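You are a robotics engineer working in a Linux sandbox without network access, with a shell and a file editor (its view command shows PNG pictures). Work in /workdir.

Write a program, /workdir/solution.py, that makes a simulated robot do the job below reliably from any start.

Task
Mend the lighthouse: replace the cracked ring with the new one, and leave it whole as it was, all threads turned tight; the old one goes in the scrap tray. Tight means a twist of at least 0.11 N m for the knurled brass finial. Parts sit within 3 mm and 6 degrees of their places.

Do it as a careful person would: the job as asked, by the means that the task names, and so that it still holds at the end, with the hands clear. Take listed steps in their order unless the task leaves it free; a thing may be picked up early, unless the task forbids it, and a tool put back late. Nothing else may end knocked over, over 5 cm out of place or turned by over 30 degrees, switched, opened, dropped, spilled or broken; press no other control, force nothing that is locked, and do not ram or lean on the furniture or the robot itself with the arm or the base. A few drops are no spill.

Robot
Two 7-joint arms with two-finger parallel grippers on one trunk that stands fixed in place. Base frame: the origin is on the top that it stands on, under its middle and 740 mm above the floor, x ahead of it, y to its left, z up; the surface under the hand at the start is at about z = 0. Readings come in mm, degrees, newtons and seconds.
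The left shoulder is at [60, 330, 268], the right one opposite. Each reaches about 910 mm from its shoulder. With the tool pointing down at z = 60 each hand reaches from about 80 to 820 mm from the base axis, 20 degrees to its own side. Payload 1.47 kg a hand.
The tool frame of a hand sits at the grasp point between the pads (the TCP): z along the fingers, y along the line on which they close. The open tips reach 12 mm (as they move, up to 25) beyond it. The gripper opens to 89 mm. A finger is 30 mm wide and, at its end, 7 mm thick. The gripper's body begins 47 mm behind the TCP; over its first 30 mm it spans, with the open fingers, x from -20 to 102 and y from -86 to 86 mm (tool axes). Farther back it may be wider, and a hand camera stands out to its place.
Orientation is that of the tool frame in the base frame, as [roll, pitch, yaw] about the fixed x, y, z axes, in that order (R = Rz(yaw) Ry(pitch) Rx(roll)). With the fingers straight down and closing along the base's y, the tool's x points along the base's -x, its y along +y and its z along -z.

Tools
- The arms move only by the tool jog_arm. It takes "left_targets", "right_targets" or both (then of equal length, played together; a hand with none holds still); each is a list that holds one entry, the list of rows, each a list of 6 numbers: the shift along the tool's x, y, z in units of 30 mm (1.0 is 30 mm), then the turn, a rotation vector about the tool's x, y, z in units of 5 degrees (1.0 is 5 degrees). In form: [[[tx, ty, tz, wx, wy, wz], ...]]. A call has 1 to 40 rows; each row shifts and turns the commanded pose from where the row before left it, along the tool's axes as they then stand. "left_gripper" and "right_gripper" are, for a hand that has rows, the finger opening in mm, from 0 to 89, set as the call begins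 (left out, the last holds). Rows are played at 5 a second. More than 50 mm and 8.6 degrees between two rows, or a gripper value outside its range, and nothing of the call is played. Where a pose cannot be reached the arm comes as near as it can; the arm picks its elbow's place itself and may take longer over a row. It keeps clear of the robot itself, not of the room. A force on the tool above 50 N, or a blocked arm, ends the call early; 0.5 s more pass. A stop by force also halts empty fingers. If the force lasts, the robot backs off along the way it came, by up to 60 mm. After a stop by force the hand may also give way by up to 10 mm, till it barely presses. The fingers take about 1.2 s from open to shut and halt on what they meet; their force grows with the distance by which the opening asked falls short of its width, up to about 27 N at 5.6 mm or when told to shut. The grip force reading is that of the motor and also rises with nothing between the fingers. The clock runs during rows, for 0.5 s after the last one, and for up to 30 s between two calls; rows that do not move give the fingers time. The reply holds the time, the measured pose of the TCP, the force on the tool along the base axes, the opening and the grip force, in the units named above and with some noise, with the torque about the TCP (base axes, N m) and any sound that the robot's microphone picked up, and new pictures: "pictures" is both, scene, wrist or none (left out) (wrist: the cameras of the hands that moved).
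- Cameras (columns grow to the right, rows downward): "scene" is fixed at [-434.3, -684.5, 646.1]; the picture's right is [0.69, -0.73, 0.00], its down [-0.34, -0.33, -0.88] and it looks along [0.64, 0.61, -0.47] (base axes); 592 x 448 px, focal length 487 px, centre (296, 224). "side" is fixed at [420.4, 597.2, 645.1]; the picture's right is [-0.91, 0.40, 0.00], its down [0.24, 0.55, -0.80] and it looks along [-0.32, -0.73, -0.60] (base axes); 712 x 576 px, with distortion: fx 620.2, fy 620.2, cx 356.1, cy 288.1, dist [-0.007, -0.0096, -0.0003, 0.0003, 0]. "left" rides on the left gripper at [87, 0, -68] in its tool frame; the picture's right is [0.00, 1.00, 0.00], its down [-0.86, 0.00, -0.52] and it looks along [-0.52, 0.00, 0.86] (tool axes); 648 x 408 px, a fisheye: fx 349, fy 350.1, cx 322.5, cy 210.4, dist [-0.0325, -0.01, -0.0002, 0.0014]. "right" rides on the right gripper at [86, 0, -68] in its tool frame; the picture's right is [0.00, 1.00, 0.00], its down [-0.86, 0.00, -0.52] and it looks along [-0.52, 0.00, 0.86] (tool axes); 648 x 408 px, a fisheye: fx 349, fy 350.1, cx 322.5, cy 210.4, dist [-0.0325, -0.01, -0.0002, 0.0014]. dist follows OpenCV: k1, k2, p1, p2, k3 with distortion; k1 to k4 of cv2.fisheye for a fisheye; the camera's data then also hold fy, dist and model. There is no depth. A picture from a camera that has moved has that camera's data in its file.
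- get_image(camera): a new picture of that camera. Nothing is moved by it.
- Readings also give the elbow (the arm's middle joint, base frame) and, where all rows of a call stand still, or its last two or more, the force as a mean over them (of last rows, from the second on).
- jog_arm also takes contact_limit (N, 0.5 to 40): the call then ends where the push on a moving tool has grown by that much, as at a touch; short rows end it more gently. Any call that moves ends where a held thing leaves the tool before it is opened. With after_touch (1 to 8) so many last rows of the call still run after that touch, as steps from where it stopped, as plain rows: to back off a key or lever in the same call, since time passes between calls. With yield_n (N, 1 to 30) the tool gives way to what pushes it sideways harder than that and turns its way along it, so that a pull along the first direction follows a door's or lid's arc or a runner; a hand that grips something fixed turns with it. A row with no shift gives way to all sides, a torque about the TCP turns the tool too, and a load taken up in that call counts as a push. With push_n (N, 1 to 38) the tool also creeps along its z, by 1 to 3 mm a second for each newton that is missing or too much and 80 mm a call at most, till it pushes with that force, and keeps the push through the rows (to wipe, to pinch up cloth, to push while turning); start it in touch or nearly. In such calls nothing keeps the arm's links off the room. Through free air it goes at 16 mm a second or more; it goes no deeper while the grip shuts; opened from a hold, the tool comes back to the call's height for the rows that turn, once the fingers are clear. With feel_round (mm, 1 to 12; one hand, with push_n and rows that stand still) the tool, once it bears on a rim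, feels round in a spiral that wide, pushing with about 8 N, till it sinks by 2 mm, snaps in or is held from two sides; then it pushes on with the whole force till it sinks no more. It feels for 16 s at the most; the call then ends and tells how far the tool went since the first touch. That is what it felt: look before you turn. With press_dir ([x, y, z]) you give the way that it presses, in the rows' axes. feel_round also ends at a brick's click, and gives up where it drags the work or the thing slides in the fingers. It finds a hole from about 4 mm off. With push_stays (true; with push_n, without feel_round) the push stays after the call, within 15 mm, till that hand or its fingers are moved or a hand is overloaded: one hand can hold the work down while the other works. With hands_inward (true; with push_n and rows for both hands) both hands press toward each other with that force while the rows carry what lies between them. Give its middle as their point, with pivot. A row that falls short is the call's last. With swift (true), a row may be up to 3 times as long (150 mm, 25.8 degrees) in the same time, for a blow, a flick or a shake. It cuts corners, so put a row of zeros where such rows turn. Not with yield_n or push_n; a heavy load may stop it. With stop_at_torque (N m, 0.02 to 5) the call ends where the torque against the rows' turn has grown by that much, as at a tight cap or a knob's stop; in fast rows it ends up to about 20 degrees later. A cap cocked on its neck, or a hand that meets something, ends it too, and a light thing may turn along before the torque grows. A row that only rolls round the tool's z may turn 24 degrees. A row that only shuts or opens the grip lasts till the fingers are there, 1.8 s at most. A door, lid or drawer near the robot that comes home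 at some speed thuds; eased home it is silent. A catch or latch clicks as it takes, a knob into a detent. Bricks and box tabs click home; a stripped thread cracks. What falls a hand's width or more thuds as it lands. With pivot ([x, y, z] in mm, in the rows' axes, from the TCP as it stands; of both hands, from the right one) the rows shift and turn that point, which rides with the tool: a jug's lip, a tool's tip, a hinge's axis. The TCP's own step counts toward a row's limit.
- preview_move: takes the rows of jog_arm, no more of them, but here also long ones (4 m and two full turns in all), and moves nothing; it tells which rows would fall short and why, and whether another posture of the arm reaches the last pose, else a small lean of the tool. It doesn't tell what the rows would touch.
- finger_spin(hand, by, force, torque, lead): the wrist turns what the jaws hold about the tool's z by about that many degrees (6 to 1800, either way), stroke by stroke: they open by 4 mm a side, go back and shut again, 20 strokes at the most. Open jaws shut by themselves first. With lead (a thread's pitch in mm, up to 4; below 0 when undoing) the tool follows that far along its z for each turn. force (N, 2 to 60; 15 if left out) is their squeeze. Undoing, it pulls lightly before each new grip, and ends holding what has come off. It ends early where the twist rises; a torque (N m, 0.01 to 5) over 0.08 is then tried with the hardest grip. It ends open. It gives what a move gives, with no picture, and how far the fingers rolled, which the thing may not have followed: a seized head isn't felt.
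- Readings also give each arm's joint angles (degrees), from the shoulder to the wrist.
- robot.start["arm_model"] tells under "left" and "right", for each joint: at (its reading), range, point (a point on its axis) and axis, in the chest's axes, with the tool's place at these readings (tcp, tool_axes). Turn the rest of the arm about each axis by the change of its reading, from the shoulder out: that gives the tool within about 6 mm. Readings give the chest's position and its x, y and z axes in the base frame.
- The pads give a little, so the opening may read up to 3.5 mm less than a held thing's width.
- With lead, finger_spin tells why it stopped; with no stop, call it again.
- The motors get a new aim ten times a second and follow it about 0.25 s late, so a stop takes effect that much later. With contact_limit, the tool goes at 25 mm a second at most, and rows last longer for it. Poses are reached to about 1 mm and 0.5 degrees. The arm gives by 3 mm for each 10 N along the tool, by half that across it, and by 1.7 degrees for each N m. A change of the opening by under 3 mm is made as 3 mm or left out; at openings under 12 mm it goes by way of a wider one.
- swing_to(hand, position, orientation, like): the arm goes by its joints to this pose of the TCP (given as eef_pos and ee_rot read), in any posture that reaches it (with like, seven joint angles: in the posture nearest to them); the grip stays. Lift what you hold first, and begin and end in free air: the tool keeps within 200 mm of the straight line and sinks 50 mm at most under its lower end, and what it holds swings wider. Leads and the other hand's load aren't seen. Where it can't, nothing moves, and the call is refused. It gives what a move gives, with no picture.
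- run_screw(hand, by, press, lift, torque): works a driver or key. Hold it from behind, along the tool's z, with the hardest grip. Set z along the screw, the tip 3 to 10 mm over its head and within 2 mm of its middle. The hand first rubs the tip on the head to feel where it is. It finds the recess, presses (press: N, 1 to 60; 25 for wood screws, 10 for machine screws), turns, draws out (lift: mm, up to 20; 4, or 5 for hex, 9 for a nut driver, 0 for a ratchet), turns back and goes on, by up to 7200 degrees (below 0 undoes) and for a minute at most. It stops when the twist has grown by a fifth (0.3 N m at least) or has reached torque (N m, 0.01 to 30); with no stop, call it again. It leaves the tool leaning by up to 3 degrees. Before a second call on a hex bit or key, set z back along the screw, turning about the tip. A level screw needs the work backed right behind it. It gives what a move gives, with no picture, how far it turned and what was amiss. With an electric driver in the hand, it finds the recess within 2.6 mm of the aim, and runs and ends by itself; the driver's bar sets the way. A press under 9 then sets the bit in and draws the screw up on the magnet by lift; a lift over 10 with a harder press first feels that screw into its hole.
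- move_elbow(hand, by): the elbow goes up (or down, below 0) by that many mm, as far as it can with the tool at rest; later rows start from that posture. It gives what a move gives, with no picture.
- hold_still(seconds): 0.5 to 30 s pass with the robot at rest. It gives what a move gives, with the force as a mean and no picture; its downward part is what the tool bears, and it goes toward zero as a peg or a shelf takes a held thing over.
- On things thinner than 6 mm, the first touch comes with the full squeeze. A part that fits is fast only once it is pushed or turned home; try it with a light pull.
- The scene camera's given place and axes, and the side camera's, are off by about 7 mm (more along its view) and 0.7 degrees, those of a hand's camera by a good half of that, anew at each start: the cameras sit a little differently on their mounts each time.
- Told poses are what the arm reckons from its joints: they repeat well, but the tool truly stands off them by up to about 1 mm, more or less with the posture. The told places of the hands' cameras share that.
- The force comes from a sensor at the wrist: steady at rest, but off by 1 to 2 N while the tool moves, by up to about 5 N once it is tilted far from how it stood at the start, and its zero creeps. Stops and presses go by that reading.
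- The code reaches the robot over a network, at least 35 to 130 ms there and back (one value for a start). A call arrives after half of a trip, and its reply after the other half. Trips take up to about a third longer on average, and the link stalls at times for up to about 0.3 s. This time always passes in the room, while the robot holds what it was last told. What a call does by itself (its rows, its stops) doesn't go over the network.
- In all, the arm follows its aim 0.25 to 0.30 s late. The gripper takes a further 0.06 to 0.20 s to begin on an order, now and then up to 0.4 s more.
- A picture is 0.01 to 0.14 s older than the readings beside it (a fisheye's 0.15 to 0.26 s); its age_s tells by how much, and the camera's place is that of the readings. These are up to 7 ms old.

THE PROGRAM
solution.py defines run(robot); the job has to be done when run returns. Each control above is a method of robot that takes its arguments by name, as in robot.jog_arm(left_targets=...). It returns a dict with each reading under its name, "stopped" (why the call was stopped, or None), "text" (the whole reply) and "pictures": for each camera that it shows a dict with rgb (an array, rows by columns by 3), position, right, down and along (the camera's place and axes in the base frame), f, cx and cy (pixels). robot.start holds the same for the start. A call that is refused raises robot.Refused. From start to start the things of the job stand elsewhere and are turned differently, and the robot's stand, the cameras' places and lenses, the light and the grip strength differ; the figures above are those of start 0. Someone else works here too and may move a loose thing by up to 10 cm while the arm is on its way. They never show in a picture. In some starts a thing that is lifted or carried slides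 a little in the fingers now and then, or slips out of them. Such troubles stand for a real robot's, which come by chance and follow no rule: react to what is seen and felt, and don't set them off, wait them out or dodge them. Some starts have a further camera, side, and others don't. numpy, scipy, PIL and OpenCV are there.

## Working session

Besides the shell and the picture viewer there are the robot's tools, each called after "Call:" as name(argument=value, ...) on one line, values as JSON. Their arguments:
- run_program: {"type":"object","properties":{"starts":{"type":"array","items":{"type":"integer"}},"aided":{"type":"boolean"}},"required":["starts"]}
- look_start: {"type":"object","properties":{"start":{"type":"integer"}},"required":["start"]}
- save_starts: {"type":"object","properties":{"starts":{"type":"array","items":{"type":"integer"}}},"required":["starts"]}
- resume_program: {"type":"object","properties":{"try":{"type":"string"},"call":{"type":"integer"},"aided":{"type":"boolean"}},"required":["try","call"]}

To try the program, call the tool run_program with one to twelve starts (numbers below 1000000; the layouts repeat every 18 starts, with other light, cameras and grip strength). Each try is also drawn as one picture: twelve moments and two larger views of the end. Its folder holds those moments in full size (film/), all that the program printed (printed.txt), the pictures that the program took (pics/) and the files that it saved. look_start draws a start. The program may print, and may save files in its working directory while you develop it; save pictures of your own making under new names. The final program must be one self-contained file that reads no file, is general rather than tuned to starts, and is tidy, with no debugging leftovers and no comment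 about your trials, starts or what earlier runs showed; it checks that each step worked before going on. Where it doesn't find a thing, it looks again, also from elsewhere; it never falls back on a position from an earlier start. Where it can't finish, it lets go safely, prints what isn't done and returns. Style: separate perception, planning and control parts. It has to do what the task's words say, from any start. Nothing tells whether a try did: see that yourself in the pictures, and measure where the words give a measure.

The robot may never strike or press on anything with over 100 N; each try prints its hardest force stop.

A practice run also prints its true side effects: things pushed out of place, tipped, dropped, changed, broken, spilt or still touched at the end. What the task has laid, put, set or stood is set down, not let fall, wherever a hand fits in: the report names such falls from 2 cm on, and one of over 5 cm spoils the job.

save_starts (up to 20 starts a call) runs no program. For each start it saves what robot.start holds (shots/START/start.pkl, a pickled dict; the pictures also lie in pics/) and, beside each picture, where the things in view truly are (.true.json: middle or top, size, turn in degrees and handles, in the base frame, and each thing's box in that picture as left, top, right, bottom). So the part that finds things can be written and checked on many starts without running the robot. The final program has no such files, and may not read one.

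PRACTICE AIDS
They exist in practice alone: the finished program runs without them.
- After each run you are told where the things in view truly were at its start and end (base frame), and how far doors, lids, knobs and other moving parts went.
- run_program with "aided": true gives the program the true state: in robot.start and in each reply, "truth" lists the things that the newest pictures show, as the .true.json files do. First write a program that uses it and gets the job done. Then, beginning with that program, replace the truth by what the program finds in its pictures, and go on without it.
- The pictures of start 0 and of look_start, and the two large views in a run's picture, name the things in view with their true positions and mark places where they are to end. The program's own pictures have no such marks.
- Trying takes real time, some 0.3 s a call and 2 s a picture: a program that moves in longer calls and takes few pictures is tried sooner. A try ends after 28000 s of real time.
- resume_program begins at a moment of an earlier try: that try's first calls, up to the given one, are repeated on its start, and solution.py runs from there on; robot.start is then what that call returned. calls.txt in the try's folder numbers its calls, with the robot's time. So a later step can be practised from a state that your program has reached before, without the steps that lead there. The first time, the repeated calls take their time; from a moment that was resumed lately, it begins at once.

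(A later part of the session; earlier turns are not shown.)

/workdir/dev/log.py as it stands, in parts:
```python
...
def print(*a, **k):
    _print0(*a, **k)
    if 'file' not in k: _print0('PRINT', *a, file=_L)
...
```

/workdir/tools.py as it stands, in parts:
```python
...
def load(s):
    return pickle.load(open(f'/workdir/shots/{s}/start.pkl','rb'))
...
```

```bash
cd /workdir && cat src/f_job.py
```

```text
# ======================================================================================
# Control: the job
# ======================================================================================

SEEN, SURE = 0.35, 0.55       # agreements: enough where a thing is expected, and where it is not
ATTEMPTS = 8                  # for each step
WRINGING = ((0.09, 45), (0.125, 21), (0.15, 15), (0.15, 15))    # N m, and the turn within which each is due


class Job:
    """Does the steps in their order. Each step looks, acts and checks, and can be taken up again."""

    def __init__(self, robot):
        self.robot = robot
        self.arms = [Arm(robot, side) for side in SHOULDERS]
        self.scene = Scene()
        self.planner = Planner(self.scene, self.arms, self.can_do)
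        self.window_yaw = None    # of the cracked ring as it sat
        self.tight = False

    def steps(self):
        scene = self.scene
        return [(self.survey,)] \
            + [(self.bring, part, 'table') for part in reversed(scene.upper)] \
            + [(self.bring, scene.old, 'tray')] \
            + [(self.bring, part, 'rod') for part in [scene.new] + scene.upper] \
            + [(self.tighten,), (self.check_scrap,)]

    def attempt(self, step, *arguments):
        for _ in range(ATTEMPTS):
            try:
                self.back_off()
                return step(*arguments)
            except Trouble as trouble:
                print(f'Trying again: {trouble}.')
        raise Trouble('a step failed too often')

    def unfinished(self):
        scene = self.scene
        wanted = [(scene.old, 'tray', 'in the scrap tray')] \
            + [(part, 'rod', 'on the lighthouse') for part in [scene.new] + scene.upper]
        return [f'the {part.name} is not {words}' for part, where, words in wanted if part.where != where] \
            + ([] if self.tight else ['the finial has not been tightened'])

    # ---- moving about

    def rest(self, arm):
        goal = self.planner.resting(arm)
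        if np.linalg.norm(arm.origin - goal.point) > 10 or abs(arm.stance.az - goal.az) > 10:
            routes = list(self.planner.routes(arm, goal))
            arm.go(next(filter(arm.reaches, routes), routes[0]))
            arm.lift_elbow()

    def make_way_for(self, arm):
        for other in self.arms:
            if other is not arm:
                self.rest(other)

    def can_do(self, visit):
        self.make_way_for(visit.arm)
        stances = self.planner.route(visit.arm, visit.ready) + visit.stances()[1:]
        return visit.arm.reaches(stances + [stances[-1].at_height(max(LOW_WAY, visit.ready.point[2]))])

    def travel(self, visit, opening=None):
        self.make_way_for(visit.arm)
        self.planner.failed.append(visit)
        visit.arm.go(self.planner.route(visit.arm, visit.ready), opening)
        self.planner.failed.pop()
        visit.arm.lift_elbow()

    def back_off(self):
        """Bring a hand that is in among things back to free air; it lets go of what it has not taken."""
        for arm in self.arms:
            if arm.way_out is not None:
                if arm.part is None:
                    arm.set_fingers(max(arm.opening + 12, 36))
                self.come_out(arm)

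    def come_out(self, arm):
        if arm.part and gap(arm.origin, self.scene.rock.place) < 25:
            arm.relieve()
            if not arm.slide(arm.way_out.point[2], 5.0):
                raise Trouble(f'the {arm.part.name} does not come off the rod')
        else:
            arm.go([replace(arm.stance, point=arm.way_out.point)])
        arm.way_out = None

    # ---- looking

    def look(self, arm):
        """A new picture; the hold of a held part is read from it, and the part is then left out."""
        view = arm.look()
        if arm.part:
            hold, score = fit_held(view, arm.part.shape, arm.hold)
            if score > SEEN:
                arm.hold = hold
            view.hide(arm.part.shape, *arm.hold.pose(view.origin, view.frame))
        elif arm.origin[2] > 150:
            self.scene.table.add(view)
        return view

    def locate(self, view, thing, reach=16.0):
        """Renew the place of a thing from a picture that should show it; returns how far it has moved."""
        seen = fit_upright(view, thing.shape, thing.place, reach)
        moved = gap(seen.place, thing.place)
        if seen.score < (SEEN if moved < 3 else SURE):
            if cover(view, thing.shape, thing.place) > 0.7 or hidden(view.position, thing.place):
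                return 0.0
            thing.where = 'lost'
            raise Trouble(f'the {thing.name} is not where it was')
        thing.place = seen.place
        if thing is self.scene.tray:
            thing.yaw = seen.yaw
        return moved

    def find(self, thing, views=()):
        """Look from one place after another till two pictures from different sides agree on the thing."""
        around = [] if thing.place is None else [thing.place + 70 * heading(a) for a in (0, 120, 240)]
        spots = around + [at((300, y), 0) for y in (0, 260, -260, 520, -520)]
        views, hints = list(views), []
        taken = self.scene.blocks([thing] + ([] if thing.kind is None else [self.scene.tray]))
        for _ in range(16):
            while spots and not views:
                visit = self.planner.lookout(self.arms, spots.pop(0), HIGH_WAY)
                if visit:
                    self.travel(visit, None if visit.arm.part else 89)
                    views.append(self.look(visit.arm))
            if not views:
                break
            view = views.pop(0)
            for seen in search(view, thing.shape):
                if seen.score < SURE or min(block.distance(seen.place + 10 * UP) for block in taken) < 10:
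                    continue
                if any(gap(seen.place, place) < 35 and gap(view.position, eye) > 60 for place, eye in hints):
                    thing.where, thing.place = 'table', seen.place
                    thing.yaw = seen.yaw if thing.kind is None else thing.yaw
                    return
                hints.append((seen.place, view.position))
                spots.insert(0, seen.place + 60 * unit(at(seen.place - view.position, 0)))
        raise Trouble(f'the {thing.name} is nowhere to be seen')

    def find_on_rod(self, part):
        """Whether a part that went missing over the rod has slid down it."""
        rock = self.scene.rock
        if part.kind is None or part.place is None or gap(part.place, rock.place) > 25:
            return False
        visit = self.planner.lookout(self.arms, rock.place, 200, (0, 35))
        if visit:
            self.travel(visit, 89)
            view = self.look(visit.arm)
            self.locate(view, rock)
            if fit_on_rod(view, part.shape, rock.place, part.kind.seat).score > SEEN:
                part.where = 'rod'
        return part.where == 'rod'

    def survey(self):
        """Bring both hands to rest and find the lighthouse, the tray and the new ring."""
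        scene = self.scene
        leftward = sum(arm.origin[1] for arm in self.arms) > 0
        for arm in self.arms if leftward else self.arms[::-1]:
            self.rest(arm)
        views = [self.look(arm) for arm in self.arms]
        for thing in (scene.rock, scene.tray, scene.new):
            if thing.where == 'lost':
                self.find(thing, views)
        visit = self.planner.lookout(self.arms, scene.rock.place, HIGH_WAY)
        if visit:
            self.travel(visit)
            self.locate(self.look(visit.arm), scene.rock, 30)

    def calibrate(self, arm):
        """Find how the hand's camera sits on its mount, from four pictures of the lighthouse."""
        visit = self.planner.sweep([arm], +1)
        first = visit.ready.at_height(200)
        stops = [self.planner.lookout([arm], self.scene.rock.place, 310)] \
            + [replace(visit, ready=replace(first, az=first.az + share * visit.sweep)) for share in (0, 1, 0.5)]
        views = []
        for stop in filter(None, stops):
            self.travel(stop, 89)
            views.append(self.look(arm))
        stack = [part.kind for part in self.scene.stack()]
        self.scene.rock.where = 'lost'
        self.scene.rock.place = calibrate(views, self.scene.rock.place, stack[-2:] if FINIAL in stack else stack[-1:])
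        self.scene.rock.where = 'table'

    def read_windows(self, ring):
        """The yaw of a ring's windows, from as many sides as it takes to be sure."""
        votes, sides = np.zeros(90), []
        for _ in range(4):
            place = self.scene.place_of(ring)
            visit = self.planner.lookout(self.arms, place, 185 if ring.where == 'rod' else 130, (35, 70), sides)
            if visit is None:
                break
            self.travel(visit, 89)
            view = self.look(visit.arm)
            self.locate(view, self.scene.rock if ring.where == 'rod' else ring)
            votes += window_votes(view, self.scene.place_of(ring))
            sides.append(visit.goal.az)
            if window_yaw(votes) is not None:
                return window_yaw(votes)
        print(f'The windows of the {ring.name} could not be made out.')
        return 0.0

    # ---- taking and putting

    def bring(self, part, where):
        """Get a part onto the table, into the tray or onto the rod, from wherever it is."""
        scene = self.scene
        for _ in range(6):
            if part.where == where:
                return
            arm = next((arm for arm in self.arms if arm.part is part), None)
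            lost = [thing for thing in (scene.rock, scene.tray, part) if thing.where == 'lost']
            if lost:
                if not self.find_on_rod(lost[0]):
                    self.find(lost[0])
            elif arm is None:
                self.fetch(part, where)
            else:
                visit = None if where == 'table' or arm.relaying else self.planner.put(arm, part, where)
                if visit is None:
                    self.set_down(self.planner.park(arm, part, for_both=where != 'table'), 'table')
                    part.relays += where != 'table'
                elif where == 'tray':
                    self.set_down(visit, where)
                else:
                    self.thread_on(visit)
        if part.where != where:
            raise Trouble(f'the {part.name} has not got to its place')

    def fetch(self, part, where):
        scene = self.scene
        if part is scene.old and self.window_yaw is None:
            self.window_yaw = self.read_windows(part)
        visit, relaying = self.planner.pick(part, where)
        if part is scene.new and not relaying:
            part.yaw = self.read_windows(part) - self.window_yaw
            visit, relaying = self.planner.pick(part, where)
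        if not visit.arm.camera.calibrated:
            self.calibrate(visit.arm)
        visit.arm.relaying = relaying
        self.take(visit, part)

    def sight(self, view, part):
        """Where a part that is about to be taken stands."""
        if part.where != 'rod':
            self.locate(view, part)
            return part.place
        self.locate(view, self.scene.rock)
        seen = fit_on_rod(view, part.shape, self.scene.rock.place, part.kind.seat)
        if seen.score < 0.25:
            part.where, part.place = 'lost', self.scene.rock.place
            raise Trouble(f'the {part.name} is not on the lighthouse')
        raised = seen.place[2] - part.kind.seat
        return self.scene.seat(part) + (raised * UP if raised > 1.5 else 0)

    def take(self, visit, part):
        """Go down round a part, grip it and lift it clear."""
        arm, kind = visit.arm, part.kind
        self.travel(visit, kind.width + kind.spare)
        place = self.sight(self.look(arm), part)
        if gap(place, visit.place) > 25:
            raise Trouble(f'the {part.name} has been moved')
        visit = make_visit(arm, place, part.where, visit.hold, visit.goal.az, visit.sweep)
        self.go_in(visit)
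        if part.where != 'rod':
            self.locate(self.look(arm), part, 8)
            place = part.place
        if visit.sweep:
            hold = self.unscrew(visit)
        else:
            arm.trim(visit.hold.stance(place, visit.goal.az))
            hold = Hold((place - arm.origin) @ arm.frame * [1, 0, 1], visit.hold.tilt)
            arm.set_fingers(0)
            if not arm.grips(kind):
                raise Trouble(f'the fingers missed the {part.name}')
        arm.part, arm.hold, arm.taken_at = part, hold, arm.stance.az
        part.where = 'hand'
        self.come_out(arm)

    def go_in(self, visit):
        """From ready to the goal, slowly wherever the hand may touch something."""
        arm = visit.arm
        arm.trim(visit.ready, 2.0)
        arm.way_out = visit.ready
        if arm.feel(visit.goal) and arm.origin[2] > visit.goal.point[2] + 2.5:
            self.planner.failed.append(visit)
            raise Trouble('the hand touched something on its way down')

    def let_go(self, arm, where, wider):
        arm.set_fingers(arm.part_with(where).kind.width + wider)
        self.come_out(arm)

    def set_down(self, visit, where):
        """Stand the held part on the table or in the tray."""
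        arm, part, scene, place = visit.arm, visit.arm.part, self.scene, visit.place
        self.travel(visit)
        view = self.look(arm)
        if where == 'tray':
            if self.locate(view, scene.tray, 24) > 30:
                raise Trouble('the tray has been moved')
            place = at(scene.tray.place, TRAY_FLOOR)
        elif shows_something(view, place, 50):
            scene.shunned.append(Block(place, 30, 30))
            raise Trouble('the spot on the table is taken')
        visit = make_visit(arm, place, where, arm.hold, visit.goal.az)
        self.go_in(replace(visit, goal=visit.goal.shifted(7 * UP)))
        if not arm.feel(visit.goal.shifted(-8 * UP), 1.2, 2.5):
            raise Trouble(f'the {part.name} met nothing to stand on')
        arm.relieve()
        self.let_go(arm, where, 11 if where == 'tray' else 16)
        self.locate(self.look(arm), part)

    def thread_on(self, visit):
        """Lower the held part over the rod onto its seat; the finial is screwed down."""
        arm, part, scene = visit.arm, visit.arm.part, self.scene
        self.travel(visit)
        for nudge in [np.zeros(3)] * 2 + list(circle(2.0, n=6)):
            if not nudge.any():
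                self.aim(arm, part, visit.goal.az)
            above = arm.hold.stance(at(scene.rock.place + nudge, ROD_TOP + 5), visit.goal.az)
            arm.way_out = above.shifted(19 * UP)
            arm.trim(above)
            arm.slide(above.point[2] - 17, 1.2, 4.0)
            depth = ROD_TOP - arm.hold.pose(arm.origin, arm.frame)[0][2]
            if depth > (1.5 if visit.sweep else 8):
                break
            self.come_out(arm)
        else:
            raise Trouble(f'the {part.name} does not go onto the rod')
        if visit.sweep:
            arm.part_with('rod')
            arm.roll(visit.sweep, THREAD_PITCH * visit.sweep / 360, stop_at_torque=0.1)
            arm.set_fingers(FINIAL.width + 13)
            self.come_out(arm)
            return
        seated = arm.hold.stance(scene.seat(part), visit.goal.az).point[2]
        if not (arm.slide(seated + 7, 5.0) and not arm.slide(seated - 6, 1.2, 6.0) and arm.origin[2] < seated + 4):
            raise Trouble(f'the {part.name} does not come down on its seat')
        self.let_go(arm, 'rod', part.kind.spare)
        if self.sight(self.look(arm), part)[2] > part.kind.seat + 3:
            print(f'The {part.name} does not look seated.')

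    def aim(self, arm, part, az):
        """Hover over the rod till a picture shows the held part upright above it."""
        for _ in range(3):
            self.locate(self.look(arm), self.scene.rock)
            ready = make_visit(arm, self.scene.seat(part), 'rod', arm.hold, az).ready
            if gap(ready.point, arm.origin) < 4 and abs(ready.tilt - arm.stance.tilt) < 3:
                return
            arm.go([ready])

    def check_scrap(self):
        """See that the cracked ring still lies in the tray."""
        scene = self.scene
        self.bring(scene.old, 'tray')
        visit = self.planner.lookout(self.arms, scene.tray.place, LOW_WAY, (0, 50))
        if visit:
            self.travel(visit, 89)
            view = self.look(visit.arm)
            self.locate(view, scene.tray, 24)
            self.locate(view, scene.old, 24)

    # ---- the finial

    def roll_back(self, arm, goal):
        """Let go of the finial and bring the open hand round to where the next stroke begins."""
        if arm.opening < FINIAL.width + 8 or abs(goal.az - arm.stance.az) > 3:
            rise = goal.point[2] - arm.origin[2] + arm.push[2] / PUSH_STIFFNESS
            arm.roll(goal.az - arm.stance.az, rise, FINIAL.width + 12)
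        arm.trim(goal, 1.1)

    def stroke(self, arm, angle, **settings):
        """Grip the finial and turn it, never pulling, which would turn the lighthouse along.

        Tells whether a stop ended the turn.
        """
        stopped = arm.roll(angle, min(0.0, THREAD_PITCH * angle / 360), 0, **settings)
        if not arm.grips(FINIAL):
            arm.set_fingers(0)
        if not arm.grips(FINIAL):
            raise Trouble('the fingers missed the finial')
        return stopped

    def unscrew(self, visit):
        """Undo the finial stroke by stroke till it can be lifted; returns its hold."""
        arm = visit.arm
        lead = THREAD_PITCH * visit.sweep / 360
        for z in visit.place[2] + np.arange(0, 9.5, lead):
            self.roll_back(arm, visit.hold.stance(at(visit.place, min(z, THREAD_START)), visit.goal.az))
            self.stroke(arm, visit.sweep)
            if z + lead > THREAD_START - 0.1:
                arm.relieve()
                hold = Hold((at(visit.place, THREAD_START) - arm.origin) @ arm.frame * [1, 0, 1], 0.0)
                if arm.slide(arm.origin[2] + 7, 1.0, 4.0):
                    return hold
        raise Trouble('the finial does not come off')

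    def tighten(self):
        """Run the finial down its thread till it bears, then turn it tight."""
        scene, finial = self.scene, self.scene.finial
        self.bring(finial, 'rod')
        if scene.rock.where == 'lost':
            self.find(scene.rock)
        visit = self.planner.sweep([arm for arm in self.arms if arm.camera.calibrated], -1)
        arm = visit.arm
        self.travel(visit, FINIAL.width + 12)
        self.sight(self.look(arm), finial)
        visit = make_visit(arm, scene.seat(finial) - UP, 'rod', visit.hold, visit.goal.az, visit.sweep)
        self.go_in(visit)
        twist = turns = 0.0
        while turns < 8 and not twist:
            self.roll_back(arm, visit.goal)
            bears = self.stroke(arm, visit.sweep, stop_at_torque=0.06)
            turns += max(visit.goal.az - arm.stance.az, 45) / 360
            if bears:
                twist = self.wring(arm, visit.goal)
        arm.set_fingers(FINIAL.width + 12)
        self.come_out(arm)
        if self.sight(self.look(arm), finial)[2] > FINIAL.seat + 2.5:
            raise Trouble('the finial has not come down on the roof')
        if twist <= TIGHT:
            raise Trouble('the finial does not get tight')
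        print(f'The finial bore a twist of {twist} N m.')
        self.tight = True

    def wring(self, arm, goal):
        """Turn the finial on slowly against rising torques; returns the greatest that it bore."""
        borne = 0.0
        for torque, angle in WRINGING:
            self.roll_back(arm, goal)
            if not self.stroke(arm, -angle, step=1.5, stop_at_torque=torque):
                return borne
            borne = torque
        # The hand springs back after a stop, so the last turn has none.
        self.roll_back(arm, goal)
        self.stroke(arm, -10, step=2.5)
        return borne

    def wind_up(self):
        """Set down whatever a hand still holds and bring both hands clear."""
        for arm in self.arms:
            try:
                if arm.part and arm.way_out and gap(arm.origin, self.scene.rock.place) < 25:
                    self.let_go(arm, 'rod', arm.part.kind.spare)
                if arm.part:
                    self.attempt(self.bring, arm.part, 'table')
                self.attempt(self.rest, arm)
            except (Trouble, self.robot.Refused) as trouble:
                print(f'The {arm.side} hand could not be brought to rest: {trouble}.')


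def run(robot):
    job = Job(robot)
    try:
        for step in job.steps():
            job.attempt(*step)
    except (Trouble, robot.Refused) as trouble:
        print(f'Giving up: {trouble}.')
    job.wind_up()
    missing = job.unfinished()
    print('Not done: ' + '; '.join(missing) + '.' if missing else 'The lighthouse is mended.')
```

```bash
cd /workdir && ls runs | tail -20; cat runs/026_start1/printed.txt; grep -n "STEP\|PRINT" runs/026_start1/log.txt
```

```text
023_start2
023_start4
023_start5
023_start7
023_start8
023_start9
024_start6
025_start8
026_start0
026_start1
026_start10
026_start14
026_start15
026_start16
026_start17
026_start2
026_start3
026_start5
026_start6
026_start8
Trying again: the cracked ring has left the fingers.
Trying again: the gallery is not where it was.
Trying again: the finial has left the fingers.
Trying again: the left arm was stopped on its way.
Giving up: row 1 steps farther than a row can; nothing moved.
Trying again: the left arm fell short.
Not done: the finial is not on the lighthouse; the finial has not been tightened.
calls 448 pics 62 real 783
1:STEP 0 survey after call 0
24:STEP 1 bring finial table after call 17
90:STEP 2 bring roof table after call 81
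112:STEP 3 bring lantern table after call 101
134:STEP 4 bring gallery table after call 121
156:STEP 5 bring cracked ring tray after call 141
178:PRINT Trying again: the cracked ring has left the fingers.
210:STEP 6 bring new ring rod after call 189
271:STEP 7 bring gallery rod after call 248
280:PRINT Trying again: the gallery is not where it was.
357:STEP 8 bring lantern rod after call 332
387:STEP 9 bring roof rod after call 360
422:STEP 10 bring finial rod after call 393
433:PRINT Trying again: the finial has left the fingers.
466:PRINT Trying again: the left arm was stopped on its way.
468:PRINT Giving up: row 1 steps farther than a row can; nothing moved.
470:PRINT Trying again: the left arm fell short.
473:PRINT Not done: the finial is not on the lighthouse; the finial has not been tightened.
474:PRINT calls 448 pics 62 real 783
```

```bash
cd /workdir && sed -n '422,475p' runs/026_start1/log.txt | cut -c1-260; ls runs/026_start1 runs/026_start1/film | head -40
```

```text
STEP 10 bring finial rod after call 393
   plan pick<fetch<bring 1856 0.2s ['l [292.  60.] roll 0 tilt 0 sw 0.0 c 0.0+0.0', 'l [ 191. -100.] roll 90 tilt 0 sw -180 c 1.5+0.0'] 0
396 652.3 l go<travel [291.5, 60.2, 132.4] [179.8, 0.4, -49.5] F [0.0, -0.4, 0.8] T 0.01 op 38.4 0.1 J [30, -14, 18, 148, 6, 46, -5] E [-29, -2] 
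PIC 52 look<take<fetch<bring
   fit yellow [291.7  59.6   0. ] 0.94 moved 0.5 err [ 0.7 -0.4  0. ] tilt 0 yaw 24.0
399 659.0 l feel<go_in [291.4, 60.1, 26.5] [180.0, 0.1, -49.2] F [0.3, -0.1, 0.5] T 0.02 op 38.4 0.1 J [29, 4, 19, 152, -3, 23, 2] E [53, -50] 
PIC 53 look<take<fetch<bring
   fit yellow [291.8  60.2   0. ] 0.85 moved 0.6 err [0.8 0.2 0. ] tilt 0 yaw 24.0
402 661.5 l go<trim [292.4, 60.2, 27.7] [180.0, 0.1, -49.2] F [0.2, -0.2, 0.4] T 0.01 op 38.4 0.1 J [29, 4, 19, 152, -3, 23, 2] E [53, -49] 
403 663.2 l set_fingers<take<fetch [292.4, 60.2, 27.7] [180.0, 0.1, -49.2] F [0.1, -0.1, 0.5] T 0.01 op 22.8 27.9 J [29, 4, 19, 152, -3, 23, 2] E [53, -49] 
404 664.6 l go<come_out [290.6, 60.7, 132.1] [-180.0, -0.4, -49.2] F [0.1, -0.1, 0.4] T 0.0 op 0.0 15.4 J [30, -14, 19, 148, 6, 45, -5] E [-32, -1] stopped in row 5 (left hand): the held thing left the tool; the comman
PRINT Trying again: the finial has left the fingers.
405 666.5 l set_fingers<back_off [291.0, 61.1, 132.4] [-180.0, -0.3, -49.2] F [0.2, -0.2, 0.4] T 0.01 op 35.9 0.1 J [30, -14, 19, 148, 6, 45, -5] E [-32, -1] 
406 667.7 l go<come_out [291.5, 59.0, 132.4] [-180.0, -0.3, -49.2] F [0.0, -0.2, 0.6] T 0.01 op 35.9 0.0 J [30, -14, 19, 148, 6, 45, -5] E [-31, -1] 
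   plan best<lookout<find<bring 90 0.1s ['l [360.  61.] roll 0 tilt 0 sw 0.0 c 0.0+0.0'] 0
408 670.4 l go<travel [360.3, 61.8, 345.3] [179.9, -0.1, -42.2] F [0.1, 0.0, 0.4] T 0.0 op 88.7 0.0 J [25, -15, 14, 113, 3, 81, -3] E [-30, 0] 
PIC 54 look<find<bring
   plan best<lookout<find<bring 90 0.4s ['l [255. 121.] roll 0 tilt 0 sw 0.0 c 0.8+0.0'] 0
412 674.0 l go<travel [296.7, 76.4, 344.5] [-179.9, 0.1, -46.7] F [0.4, -0.1, 0.5] T 0.01 op 88.7 0.1 J [27, -26, 14, 122, 6, 83, -6] E [-82, 28] 
413 674.9 l lift_elbow<travel<find<bring [296.6, 76.4, 344.5] [-179.9, 0.1, -46.7] F [0.3, -0.2, 0.5] T 0.0 op 88.7 0.0 J [27, -26, 14, 122, 6, 83, -6] E [-82, 28] 
PIC 55 look<find<bring
   plan best<lookout<find<bring 90 0.1s ['l [255.   0.] roll 0 tilt 0 sw 0.0 c 0.0+0.0'] 0
417 678.4 l go<travel [255.8, 0.3, 345.3] [-179.8, 0.1, -59.1] F [0.1, -0.1, 0.4] T 0.02 op 88.7 0.0 J [32, -20, 21, 116, 7, 82, -6] E [-56, 12] 
418 679.3 l lift_elbow<travel<find<bring [255.8, 0.4, 345.3] [-179.8, 0.1, -59.1] F [0.2, 0.0, 0.3] T 0.01 op 88.7 0.1 J [32, -20, 21, 116, 7, 82, -6] E [-56, 12] 
PIC 56 look<find<bring
   plan best<lookout<find<bring 90 0.1s ['l [300.   0.] roll 0 tilt 0 sw 0.0 c 0.0+0.0'] 0
422 682.5 l go<travel [300.1, 0.1, 344.6] [180.0, -0.2, -53.9] F [0.1, -0.1, 0.5] T 0.01 op 88.7 0.0 J [29, -14, 20, 112, 5, 81, -4] E [-33, -2] 
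PIC 57 look<find<bring
   plan best<lookout<find<bring 78 0.3s ['l [300. 260.] roll 0 tilt 0 sw 0.0 c 0.9+0.0'] 0
426 687.2 l go<travel [358.4, 243.0, 344.7] [179.9, -0.1, -16.6] F [0.2, -0.2, 0.6] T 0.01 op 88.7 0.1 J [13, -32, 2, 127, 1, 85, -1] E [-111, 25] 
PIC 58 look<find<bring
   fit yellow [ 133.9 -184.3    0. ] 0.67 moved 16.2 err [-141.1 -220.3   29. ] tilt 180 yaw -120.0
   fit yellow [ 137.9 -187.1    0. ] 0.62 moved 13.1 err [-137.1 -223.1   29. ] tilt 180 yaw -120.0
   plan best<lookout<find<bring 87 1.2s ['l [ 102. -235.] roll 140 tilt 0 sw 0.0 c 10.0+0.0'] 0
430 694.0 l go<travel [172.5, -138.2, 345.4] [-179.8, -0.2, 54.1] F [0.1, 0.0, 0.3] T 0.0 op 88.7 0.1 J [21, 1, 55, 96, -1, 82, 131] E [19, -53] 
PIC 59 look<find<bring
   plan best<lookout<find<bring 89 1.1s ['l [  98. -232.] roll 140 tilt 0 sw 0.0 c 9.8+0.0'] 0
434 698.2 l go<travel [168.4, -135.4, 344.6] [179.8, 0.1, 54.1] F [0.2, -0.1, 0.5] T 0.01 op 88.7 0.0 J [21, 0, 55, 98, 0, 81, 130] E [10, -50] 
PIC 60 look<find<bring
   plan best<lookout<find<bring 78 0.1s ['l [ 300. -260.] roll 0 tilt 0 sw 0.0 c 2.1+0.0'] 0
438 704.5 l go<travel [300.0, -259.4, 344.5] [179.8, 0.1, -67.9] F [0.2, 0.0, 0.5] T 0.0 op 88.7 0.0 J [55, 51, 51, 26, -40, 109, 9] E [108, -229] 
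PIC 61 look<find<bring
   plan best<lookout<find<bring 45 2.3s ['l [300. 520.] roll 20 tilt 0 sw 0.0 c 1.5+5.0'] 0
442 710.0 l go<travel [358.7, -203.8, 345.7] [-174.8, 1.7, -67.2] F [-1.4, 1.2, 0.2] T -0.63 op 88.7 0.0 J [38, 43, 56, 47, -40, 104, 8] E [147, -171] stopped in row 5 (left hand): the force on the tool passed its limit a
PRINT Trying again: the left arm was stopped on its way.
   plan best<lookout<find<bring 90 0.3s ['l [360.  61.] roll 60 tilt 0 sw 0.0 c 0.3+0.0'] 0
PRINT Giving up: row 1 steps farther than a row can; nothing moved.
445 715.9 l go<rest [371.5, 357.7, 382.3] [178.7, 2.1, 7.3] F [0.2, -0.1, 0.4] T 0.02 op 88.7 0.1 J [-52, -36, 30, 117, 18, 96, -18] E [-61, -123] 
PRINT Trying again: the left arm fell short.
447 717.3 l go<rest [398.7, 359.7, 399.3] [179.9, 0.2, 5.2] F [0.1, -0.1, 0.7] T 0.01 op 88.7 0.0 J [-53, -31, 32, 111, 16, 95, -17] E [-46, -109] 
448 718.8 l lift_elbow<rest<wind_up [398.5, 359.9, 398.9] [179.9, 0.2, 5.3] F [0.0, 0.0, 0.6] T 0.01 op 88.7 0.0 J [-16, -25, 7, 112, 3, 92, -3] E [-72, -28] 
PRINT Not done: the finial is not on the lighthouse; the finial has not been tightened.
PRINT calls 448 pics 62 real 783
runs/026_start1:
calls.txt
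film
film.png
log.txt
pics
printed.txt
shot_000.pkl
shot_001.pkl
shot_002.pkl
shot_003.pkl
shot_004.pkl
shot_005.pkl
shot_006.pkl
shot_007.pkl
shot_008.pkl
shot_009.pkl
shot_010.pkl
shot_011.pkl
shot_012.pkl
shot_013.pkl
shot_014.pkl
shot_015.pkl
shot_016.pkl
shot_017.pkl
shot_018.pkl
shot_019.pkl
shot_020.pkl
shot_021.pkl
shot_022.pkl
shot_023.pkl
shot_024.pkl
shot_025.pkl
shot_026.pkl
shot_027.pkl
shot_028.pkl
shot_029.pkl
shot_030.pkl
shot_031.pkl
shot_032.pkl
```

```bash
cd /workdir; cat dev/q.py; cat dev/q10.py; python3 - <<'P'
import pickle
for n in (53,54,55,56,57):
    d=pickle.load(open(f'runs/026_start1/shot_{n:03d}.pkl','rb'))
    print(n,[t for t in d['truth'] if 'finial' in t['name']])
P
```

```text
import sys,time; sys.path.insert(0,'/workdir')
import glob
for f in sorted(glob.glob('/workdir/src/[a-c]_*.py')): exec(open(f).read())
from tools import shots, truth, sheet, load
np.set_printoptions(suppress=True,precision=2,linewidth=200)
def cam(d): return Camera(d['pic'],*d['pose'])
def mk(d,c=None): return View(d['pic']['rgb'],c or cam(d),*d['pose'],d['opening'])
def tru(d): return {t['name']:t for t in d['truth']}
NAMES={'new ring':RING,'cracked ring':RING,'railed gallery':GALLERY,'lighthouse lantern':LANTERN,'lighthouse roof':ROOF,'knurled brass finial':FINIAL}
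def draw(v,shape,o,f,img=None,k=3):
    if img is None: img=cv2.resize(v.rgb,None,fx=k,fy=k,interpolation=cv2.INTER_CUBIC)
    t=outline(v,shape,o,f,True)
    for p in v.project(o+t.points@f.T): cv2.circle(img,tuple(np.int32(np.round((p+.5)*k-.5))),1,(255,0,255),-1)
    return img
def crop(v,img,P,w=110,k=3):
    x,y=np.int32(v.project(P)); img=cv2.copyMakeBorder(img,w*k,w*k,w*k,w*k,0)
    return img[y*k:(y+2*w)*k,x*k:(x+2*w)*k]
def paint(v):
    out=np.zeros(v.rgb.shape,np.float32)
    for c,col in dict(red=(255,0,0),yellow=(255,255,0),green=(0,255,0),blue=(0,80,255),dark=(200,0,255),grey=(0,160,160)).items(): out+=v.mask(c)[...,None]*col
    out+=v.table()[...,None]*[150,150,130]
    out+=(1-v.clear)[...,None]*[60,30,30]
    return np.uint8(np.clip(out,0,255))
import pickle
def shot(run,n):
    d=pickle.load(open(f'/workdir/runs/{run}/shot_{n:03d}.pkl','rb'))
    d['pic']['rgb']=cv2.imdecode(d['pic']['rgb'],1)
    c=cam(d); c.place,c.axes,c.lean,c.tint=d['cam']
    return d,mk(d,c)
exec(open('/workdir/dev/q.py').read())
run=sys.argv[1]; ims=[]
for n in map(int,sys.argv[2:]):
    d,v=shot(run,n); print(n,d['tag'],v.white,v.origin)
    ims+= [v.rgb,paint(v)]
sheet(ims,2,'a',1.0)
53 [{'name': 'knurled brass finial', 'centre': [291.0, 60.0, 11.0], 'size': [23.0, 23.0, 22.0], 'yaw': 24.0, 'tilt': 0, 'foot_top_z': [0.0, 22.0]}]
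54 [{'name': 'knurled brass finial', 'centre': [273.0, 43.0, -18.0], 'size': [23.0, 23.0, 22.0], 'yaw': -119.0, 'tilt': 180, 'foot_top_z': [-29.0, -7.0]}]
55 [{'name': 'knurled brass finial', 'centre': [273.0, 41.0, -18.0], 'size': [23.0, 23.0, 22.0], 'yaw': -119.0, 'tilt': 180, 'foot_top_z': [-29.0, -7.0]}]
56 [{'name': 'knurled brass finial', 'centre': [274.0, 39.0, -18.0], 'size': [23.0, 23.0, 22.0], 'yaw': -119.0, 'tilt': 180, 'foot_top_z': [-29.0, -7.0]}]
57 [{'name': 'knurled brass finial', 'centre': [274.0, 38.0, -18.0], 'size': [23.0, 23.0, 22.0], 'yaw': -120.0, 'tilt': 180, 'foot_top_z': [-29.0, -7.0]}]
```

View /workdir/runs/026_start1/film.png

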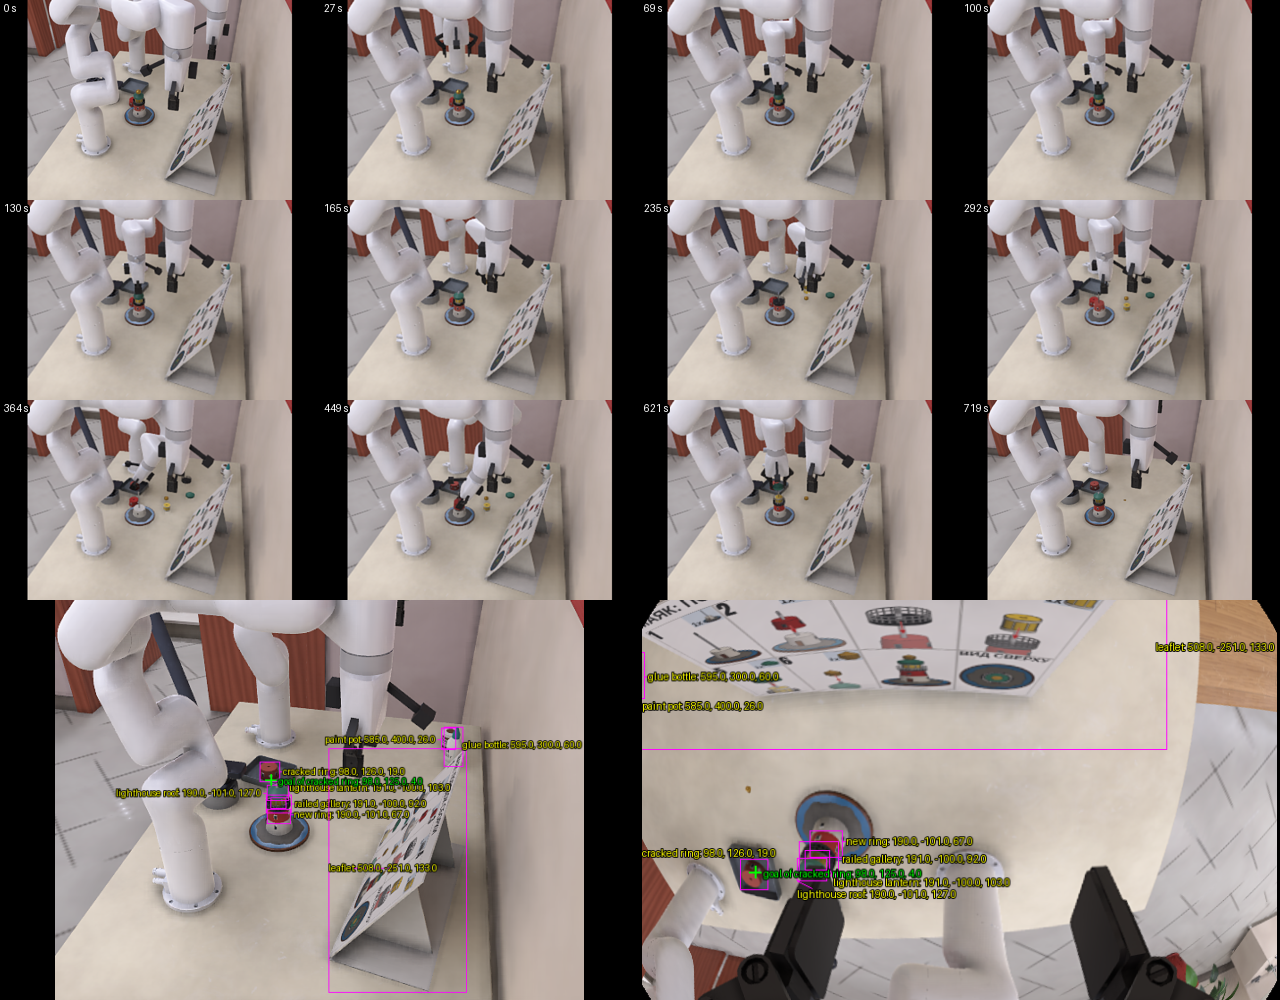

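```bash
cd /workdir && python3 dev/q10.py 026_start1 54 55 && for r in runs/02[3-6]_start*; do if grep -q "left the fingers" $r/log.txt; then echo == $r; grep -B3 -A1 "left the fingers" $r/log.txt | sed -e 's/ J \[[^]]*\]//' | cut -c1-210; fi; done; grep -l "left the fingers" runs/*/printed.txt
```

```text
54 look<find<bring [187.52 190.84 185.83] [360.2  61.7 345.1]
55 look<find<bring [196.48 199.71 194.32] [296.6  76.4 344.5]
== runs/023_start1
   held dark [-0.2  0.1 26. ] 0.3 score 0.82 change [-0.3  0.1  2.5] err [-0.2  0.   0.1] tilt 0 yaw -93.0
136 272.5 r go<trim [389.9, 141.1, 131.4] [180.0, 0.2, 55.1] F [0.1, -0.1, -0.3] T 0.01 op 58.0 27.8 J7 20.0 
137 274.4 r feel<go_in [390.5, 140.5, 97.1] [-180.0, 0.4, 54.5] F [0.1, -0.1, -0.4] T 0.0 op 35.9 1.8 J7 21.7 stopped in row 8 (right hand): the held thing left the tool; the comma heard: thud
PRINT Trying again: the gallery has left the fingers.
138 276.5 r set_fingers<back_off [390.5, 140.5, 97.0] [-180.0, 0.4, 54.5] F [0.3, -0.3, -0.3] T 0.0 op 47.7 0.1 J7 21.7 
== runs/026_start1
158 312.4 l feel<slide [188.8, -92.2, 99.5] [-179.8, -30.0, -73.2] F [-0.4, -0.2, -0.6] T 0.03 op 52.1 26.7 E [9, -50] stopped in row 4 (left hand): the force on the tool changed by as much
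159 313.6 l wait<relieve<slide<come_out [188.9, -92.3, 99.3] [-179.8, -29.9, -73.2] F [-0.4, -0.1, -0.6] T 0.03 op 52.1 27.3 E [9, -51] 
160 316.3 l feel<slide [188.8, -92.6, 127.1] [179.7, -30.0, -73.0] F [-0.2, 0.1, 0.3] T 0.01 op 31.2 1.4 E [-3, -21] stopped in row 12 (left hand): the held thing left the tool; the comma
PRINT Trying again: the cracked ring has left the fingers.
161 318.2 l set_fingers<back_off [188.7, -92.7, 126.9] [179.7, -30.0, -73.0] F [-0.3, -0.1, 0.3] T 0.02 op 42.8 0.0 E [-3, -21] 
--
402 661.5 l go<trim [292.4, 60.2, 27.7] [180.0, 0.1, -49.2] F [0.2, -0.2, 0.4] T 0.01 op 38.4 0.1 E [53, -49] 
403 663.2 l set_fingers<take<fetch [292.4, 60.2, 27.7] [180.0, 0.1, -49.2] F [0.1, -0.1, 0.5] T 0.01 op 22.8 27.9 E [53, -49] 
404 664.6 l go<come_out [290.6, 60.7, 132.1] [-180.0, -0.4, -49.2] F [0.1, -0.1, 0.4] T 0.0 op 0.0 15.4 E [-32, -1] stopped in row 5 (left hand): the held thing left the tool; the comman
PRINT Trying again: the finial has left the fingers.
405 666.5 l set_fingers<back_off [291.0, 61.1, 132.4] [-180.0, -0.3, -49.2] F [0.2, -0.2, 0.4] T 0.01 op 35.9 0.1 E [-32, -1] 
== runs/026_start14
175 343.8 l go<come_out [168.6, 55.8, 139.7] [-179.9, 19.9, -6.3] F [0.2, -0.2, -1.0] T -0.01 op 49.2 27.0 E [-13, 34] 
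   plan best<park<bring 144 0.1s ['l [330. -80.] roll 100 tilt 20 sw 0.0 c 6.1+0.0'] 0
177 349.8 l go<travel [361.7, -49.4, 138.9] [179.9, 19.8, 43.1] F [-0.1, -0.6, -0.5] T -0.02 op 47.5 22.8 E [68, -78] 
PRINT Trying again: the new ring has left the fingers.
   plan best<lookout<find<bring 90 0.1s ['l [426. -55.] roll 0 tilt 0 sw 0.0 c 0.3+0.0'] 0
== runs/026_start15
152 302.8 l set_fingers<take<fetch [186.9, -91.6, 81.7] [-179.8, -30.0, -73.1] F [-0.8, 0.7, 0.1] T 0.06 op 51.5 24.0 E [17, -66] 
153 303.9 l wait<relieve<come_out<take [186.9, -91.6, 81.7] [-179.8, -30.0, -73.1] F [-0.8, 0.2, 0.3] T 0.06 op 51.5 24.5 E [17, -66] 
154 306.7 l feel<slide [187.3, -91.4, 127.5] [179.9, -30.0, -72.8] F [-0.4, 1.1, -0.9] T 0.02 op 43.7 22.2 E [-4, -19] stopped in row 11 (left hand): the force on the tool changed by as muc
PRINT Trying again: the cracked ring has left the fingers.
155 308.1 l set_fingers<back_off [187.3, -91.4, 127.5] [179.9, -30.0, -72.8] F [-0.7, 1.0, 0.0] T 0.02 op 55.7 0.0 E [-4, -19] 
runs/023_start1/printed.txt
runs/026_start1/printed.txt
runs/026_start14/printed.txt
runs/026_start15/printed.txtgrep: runs/024_start6/log.txt: No such file or directory
grep: runs/025_start8/log.txt: No such file or directory
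```

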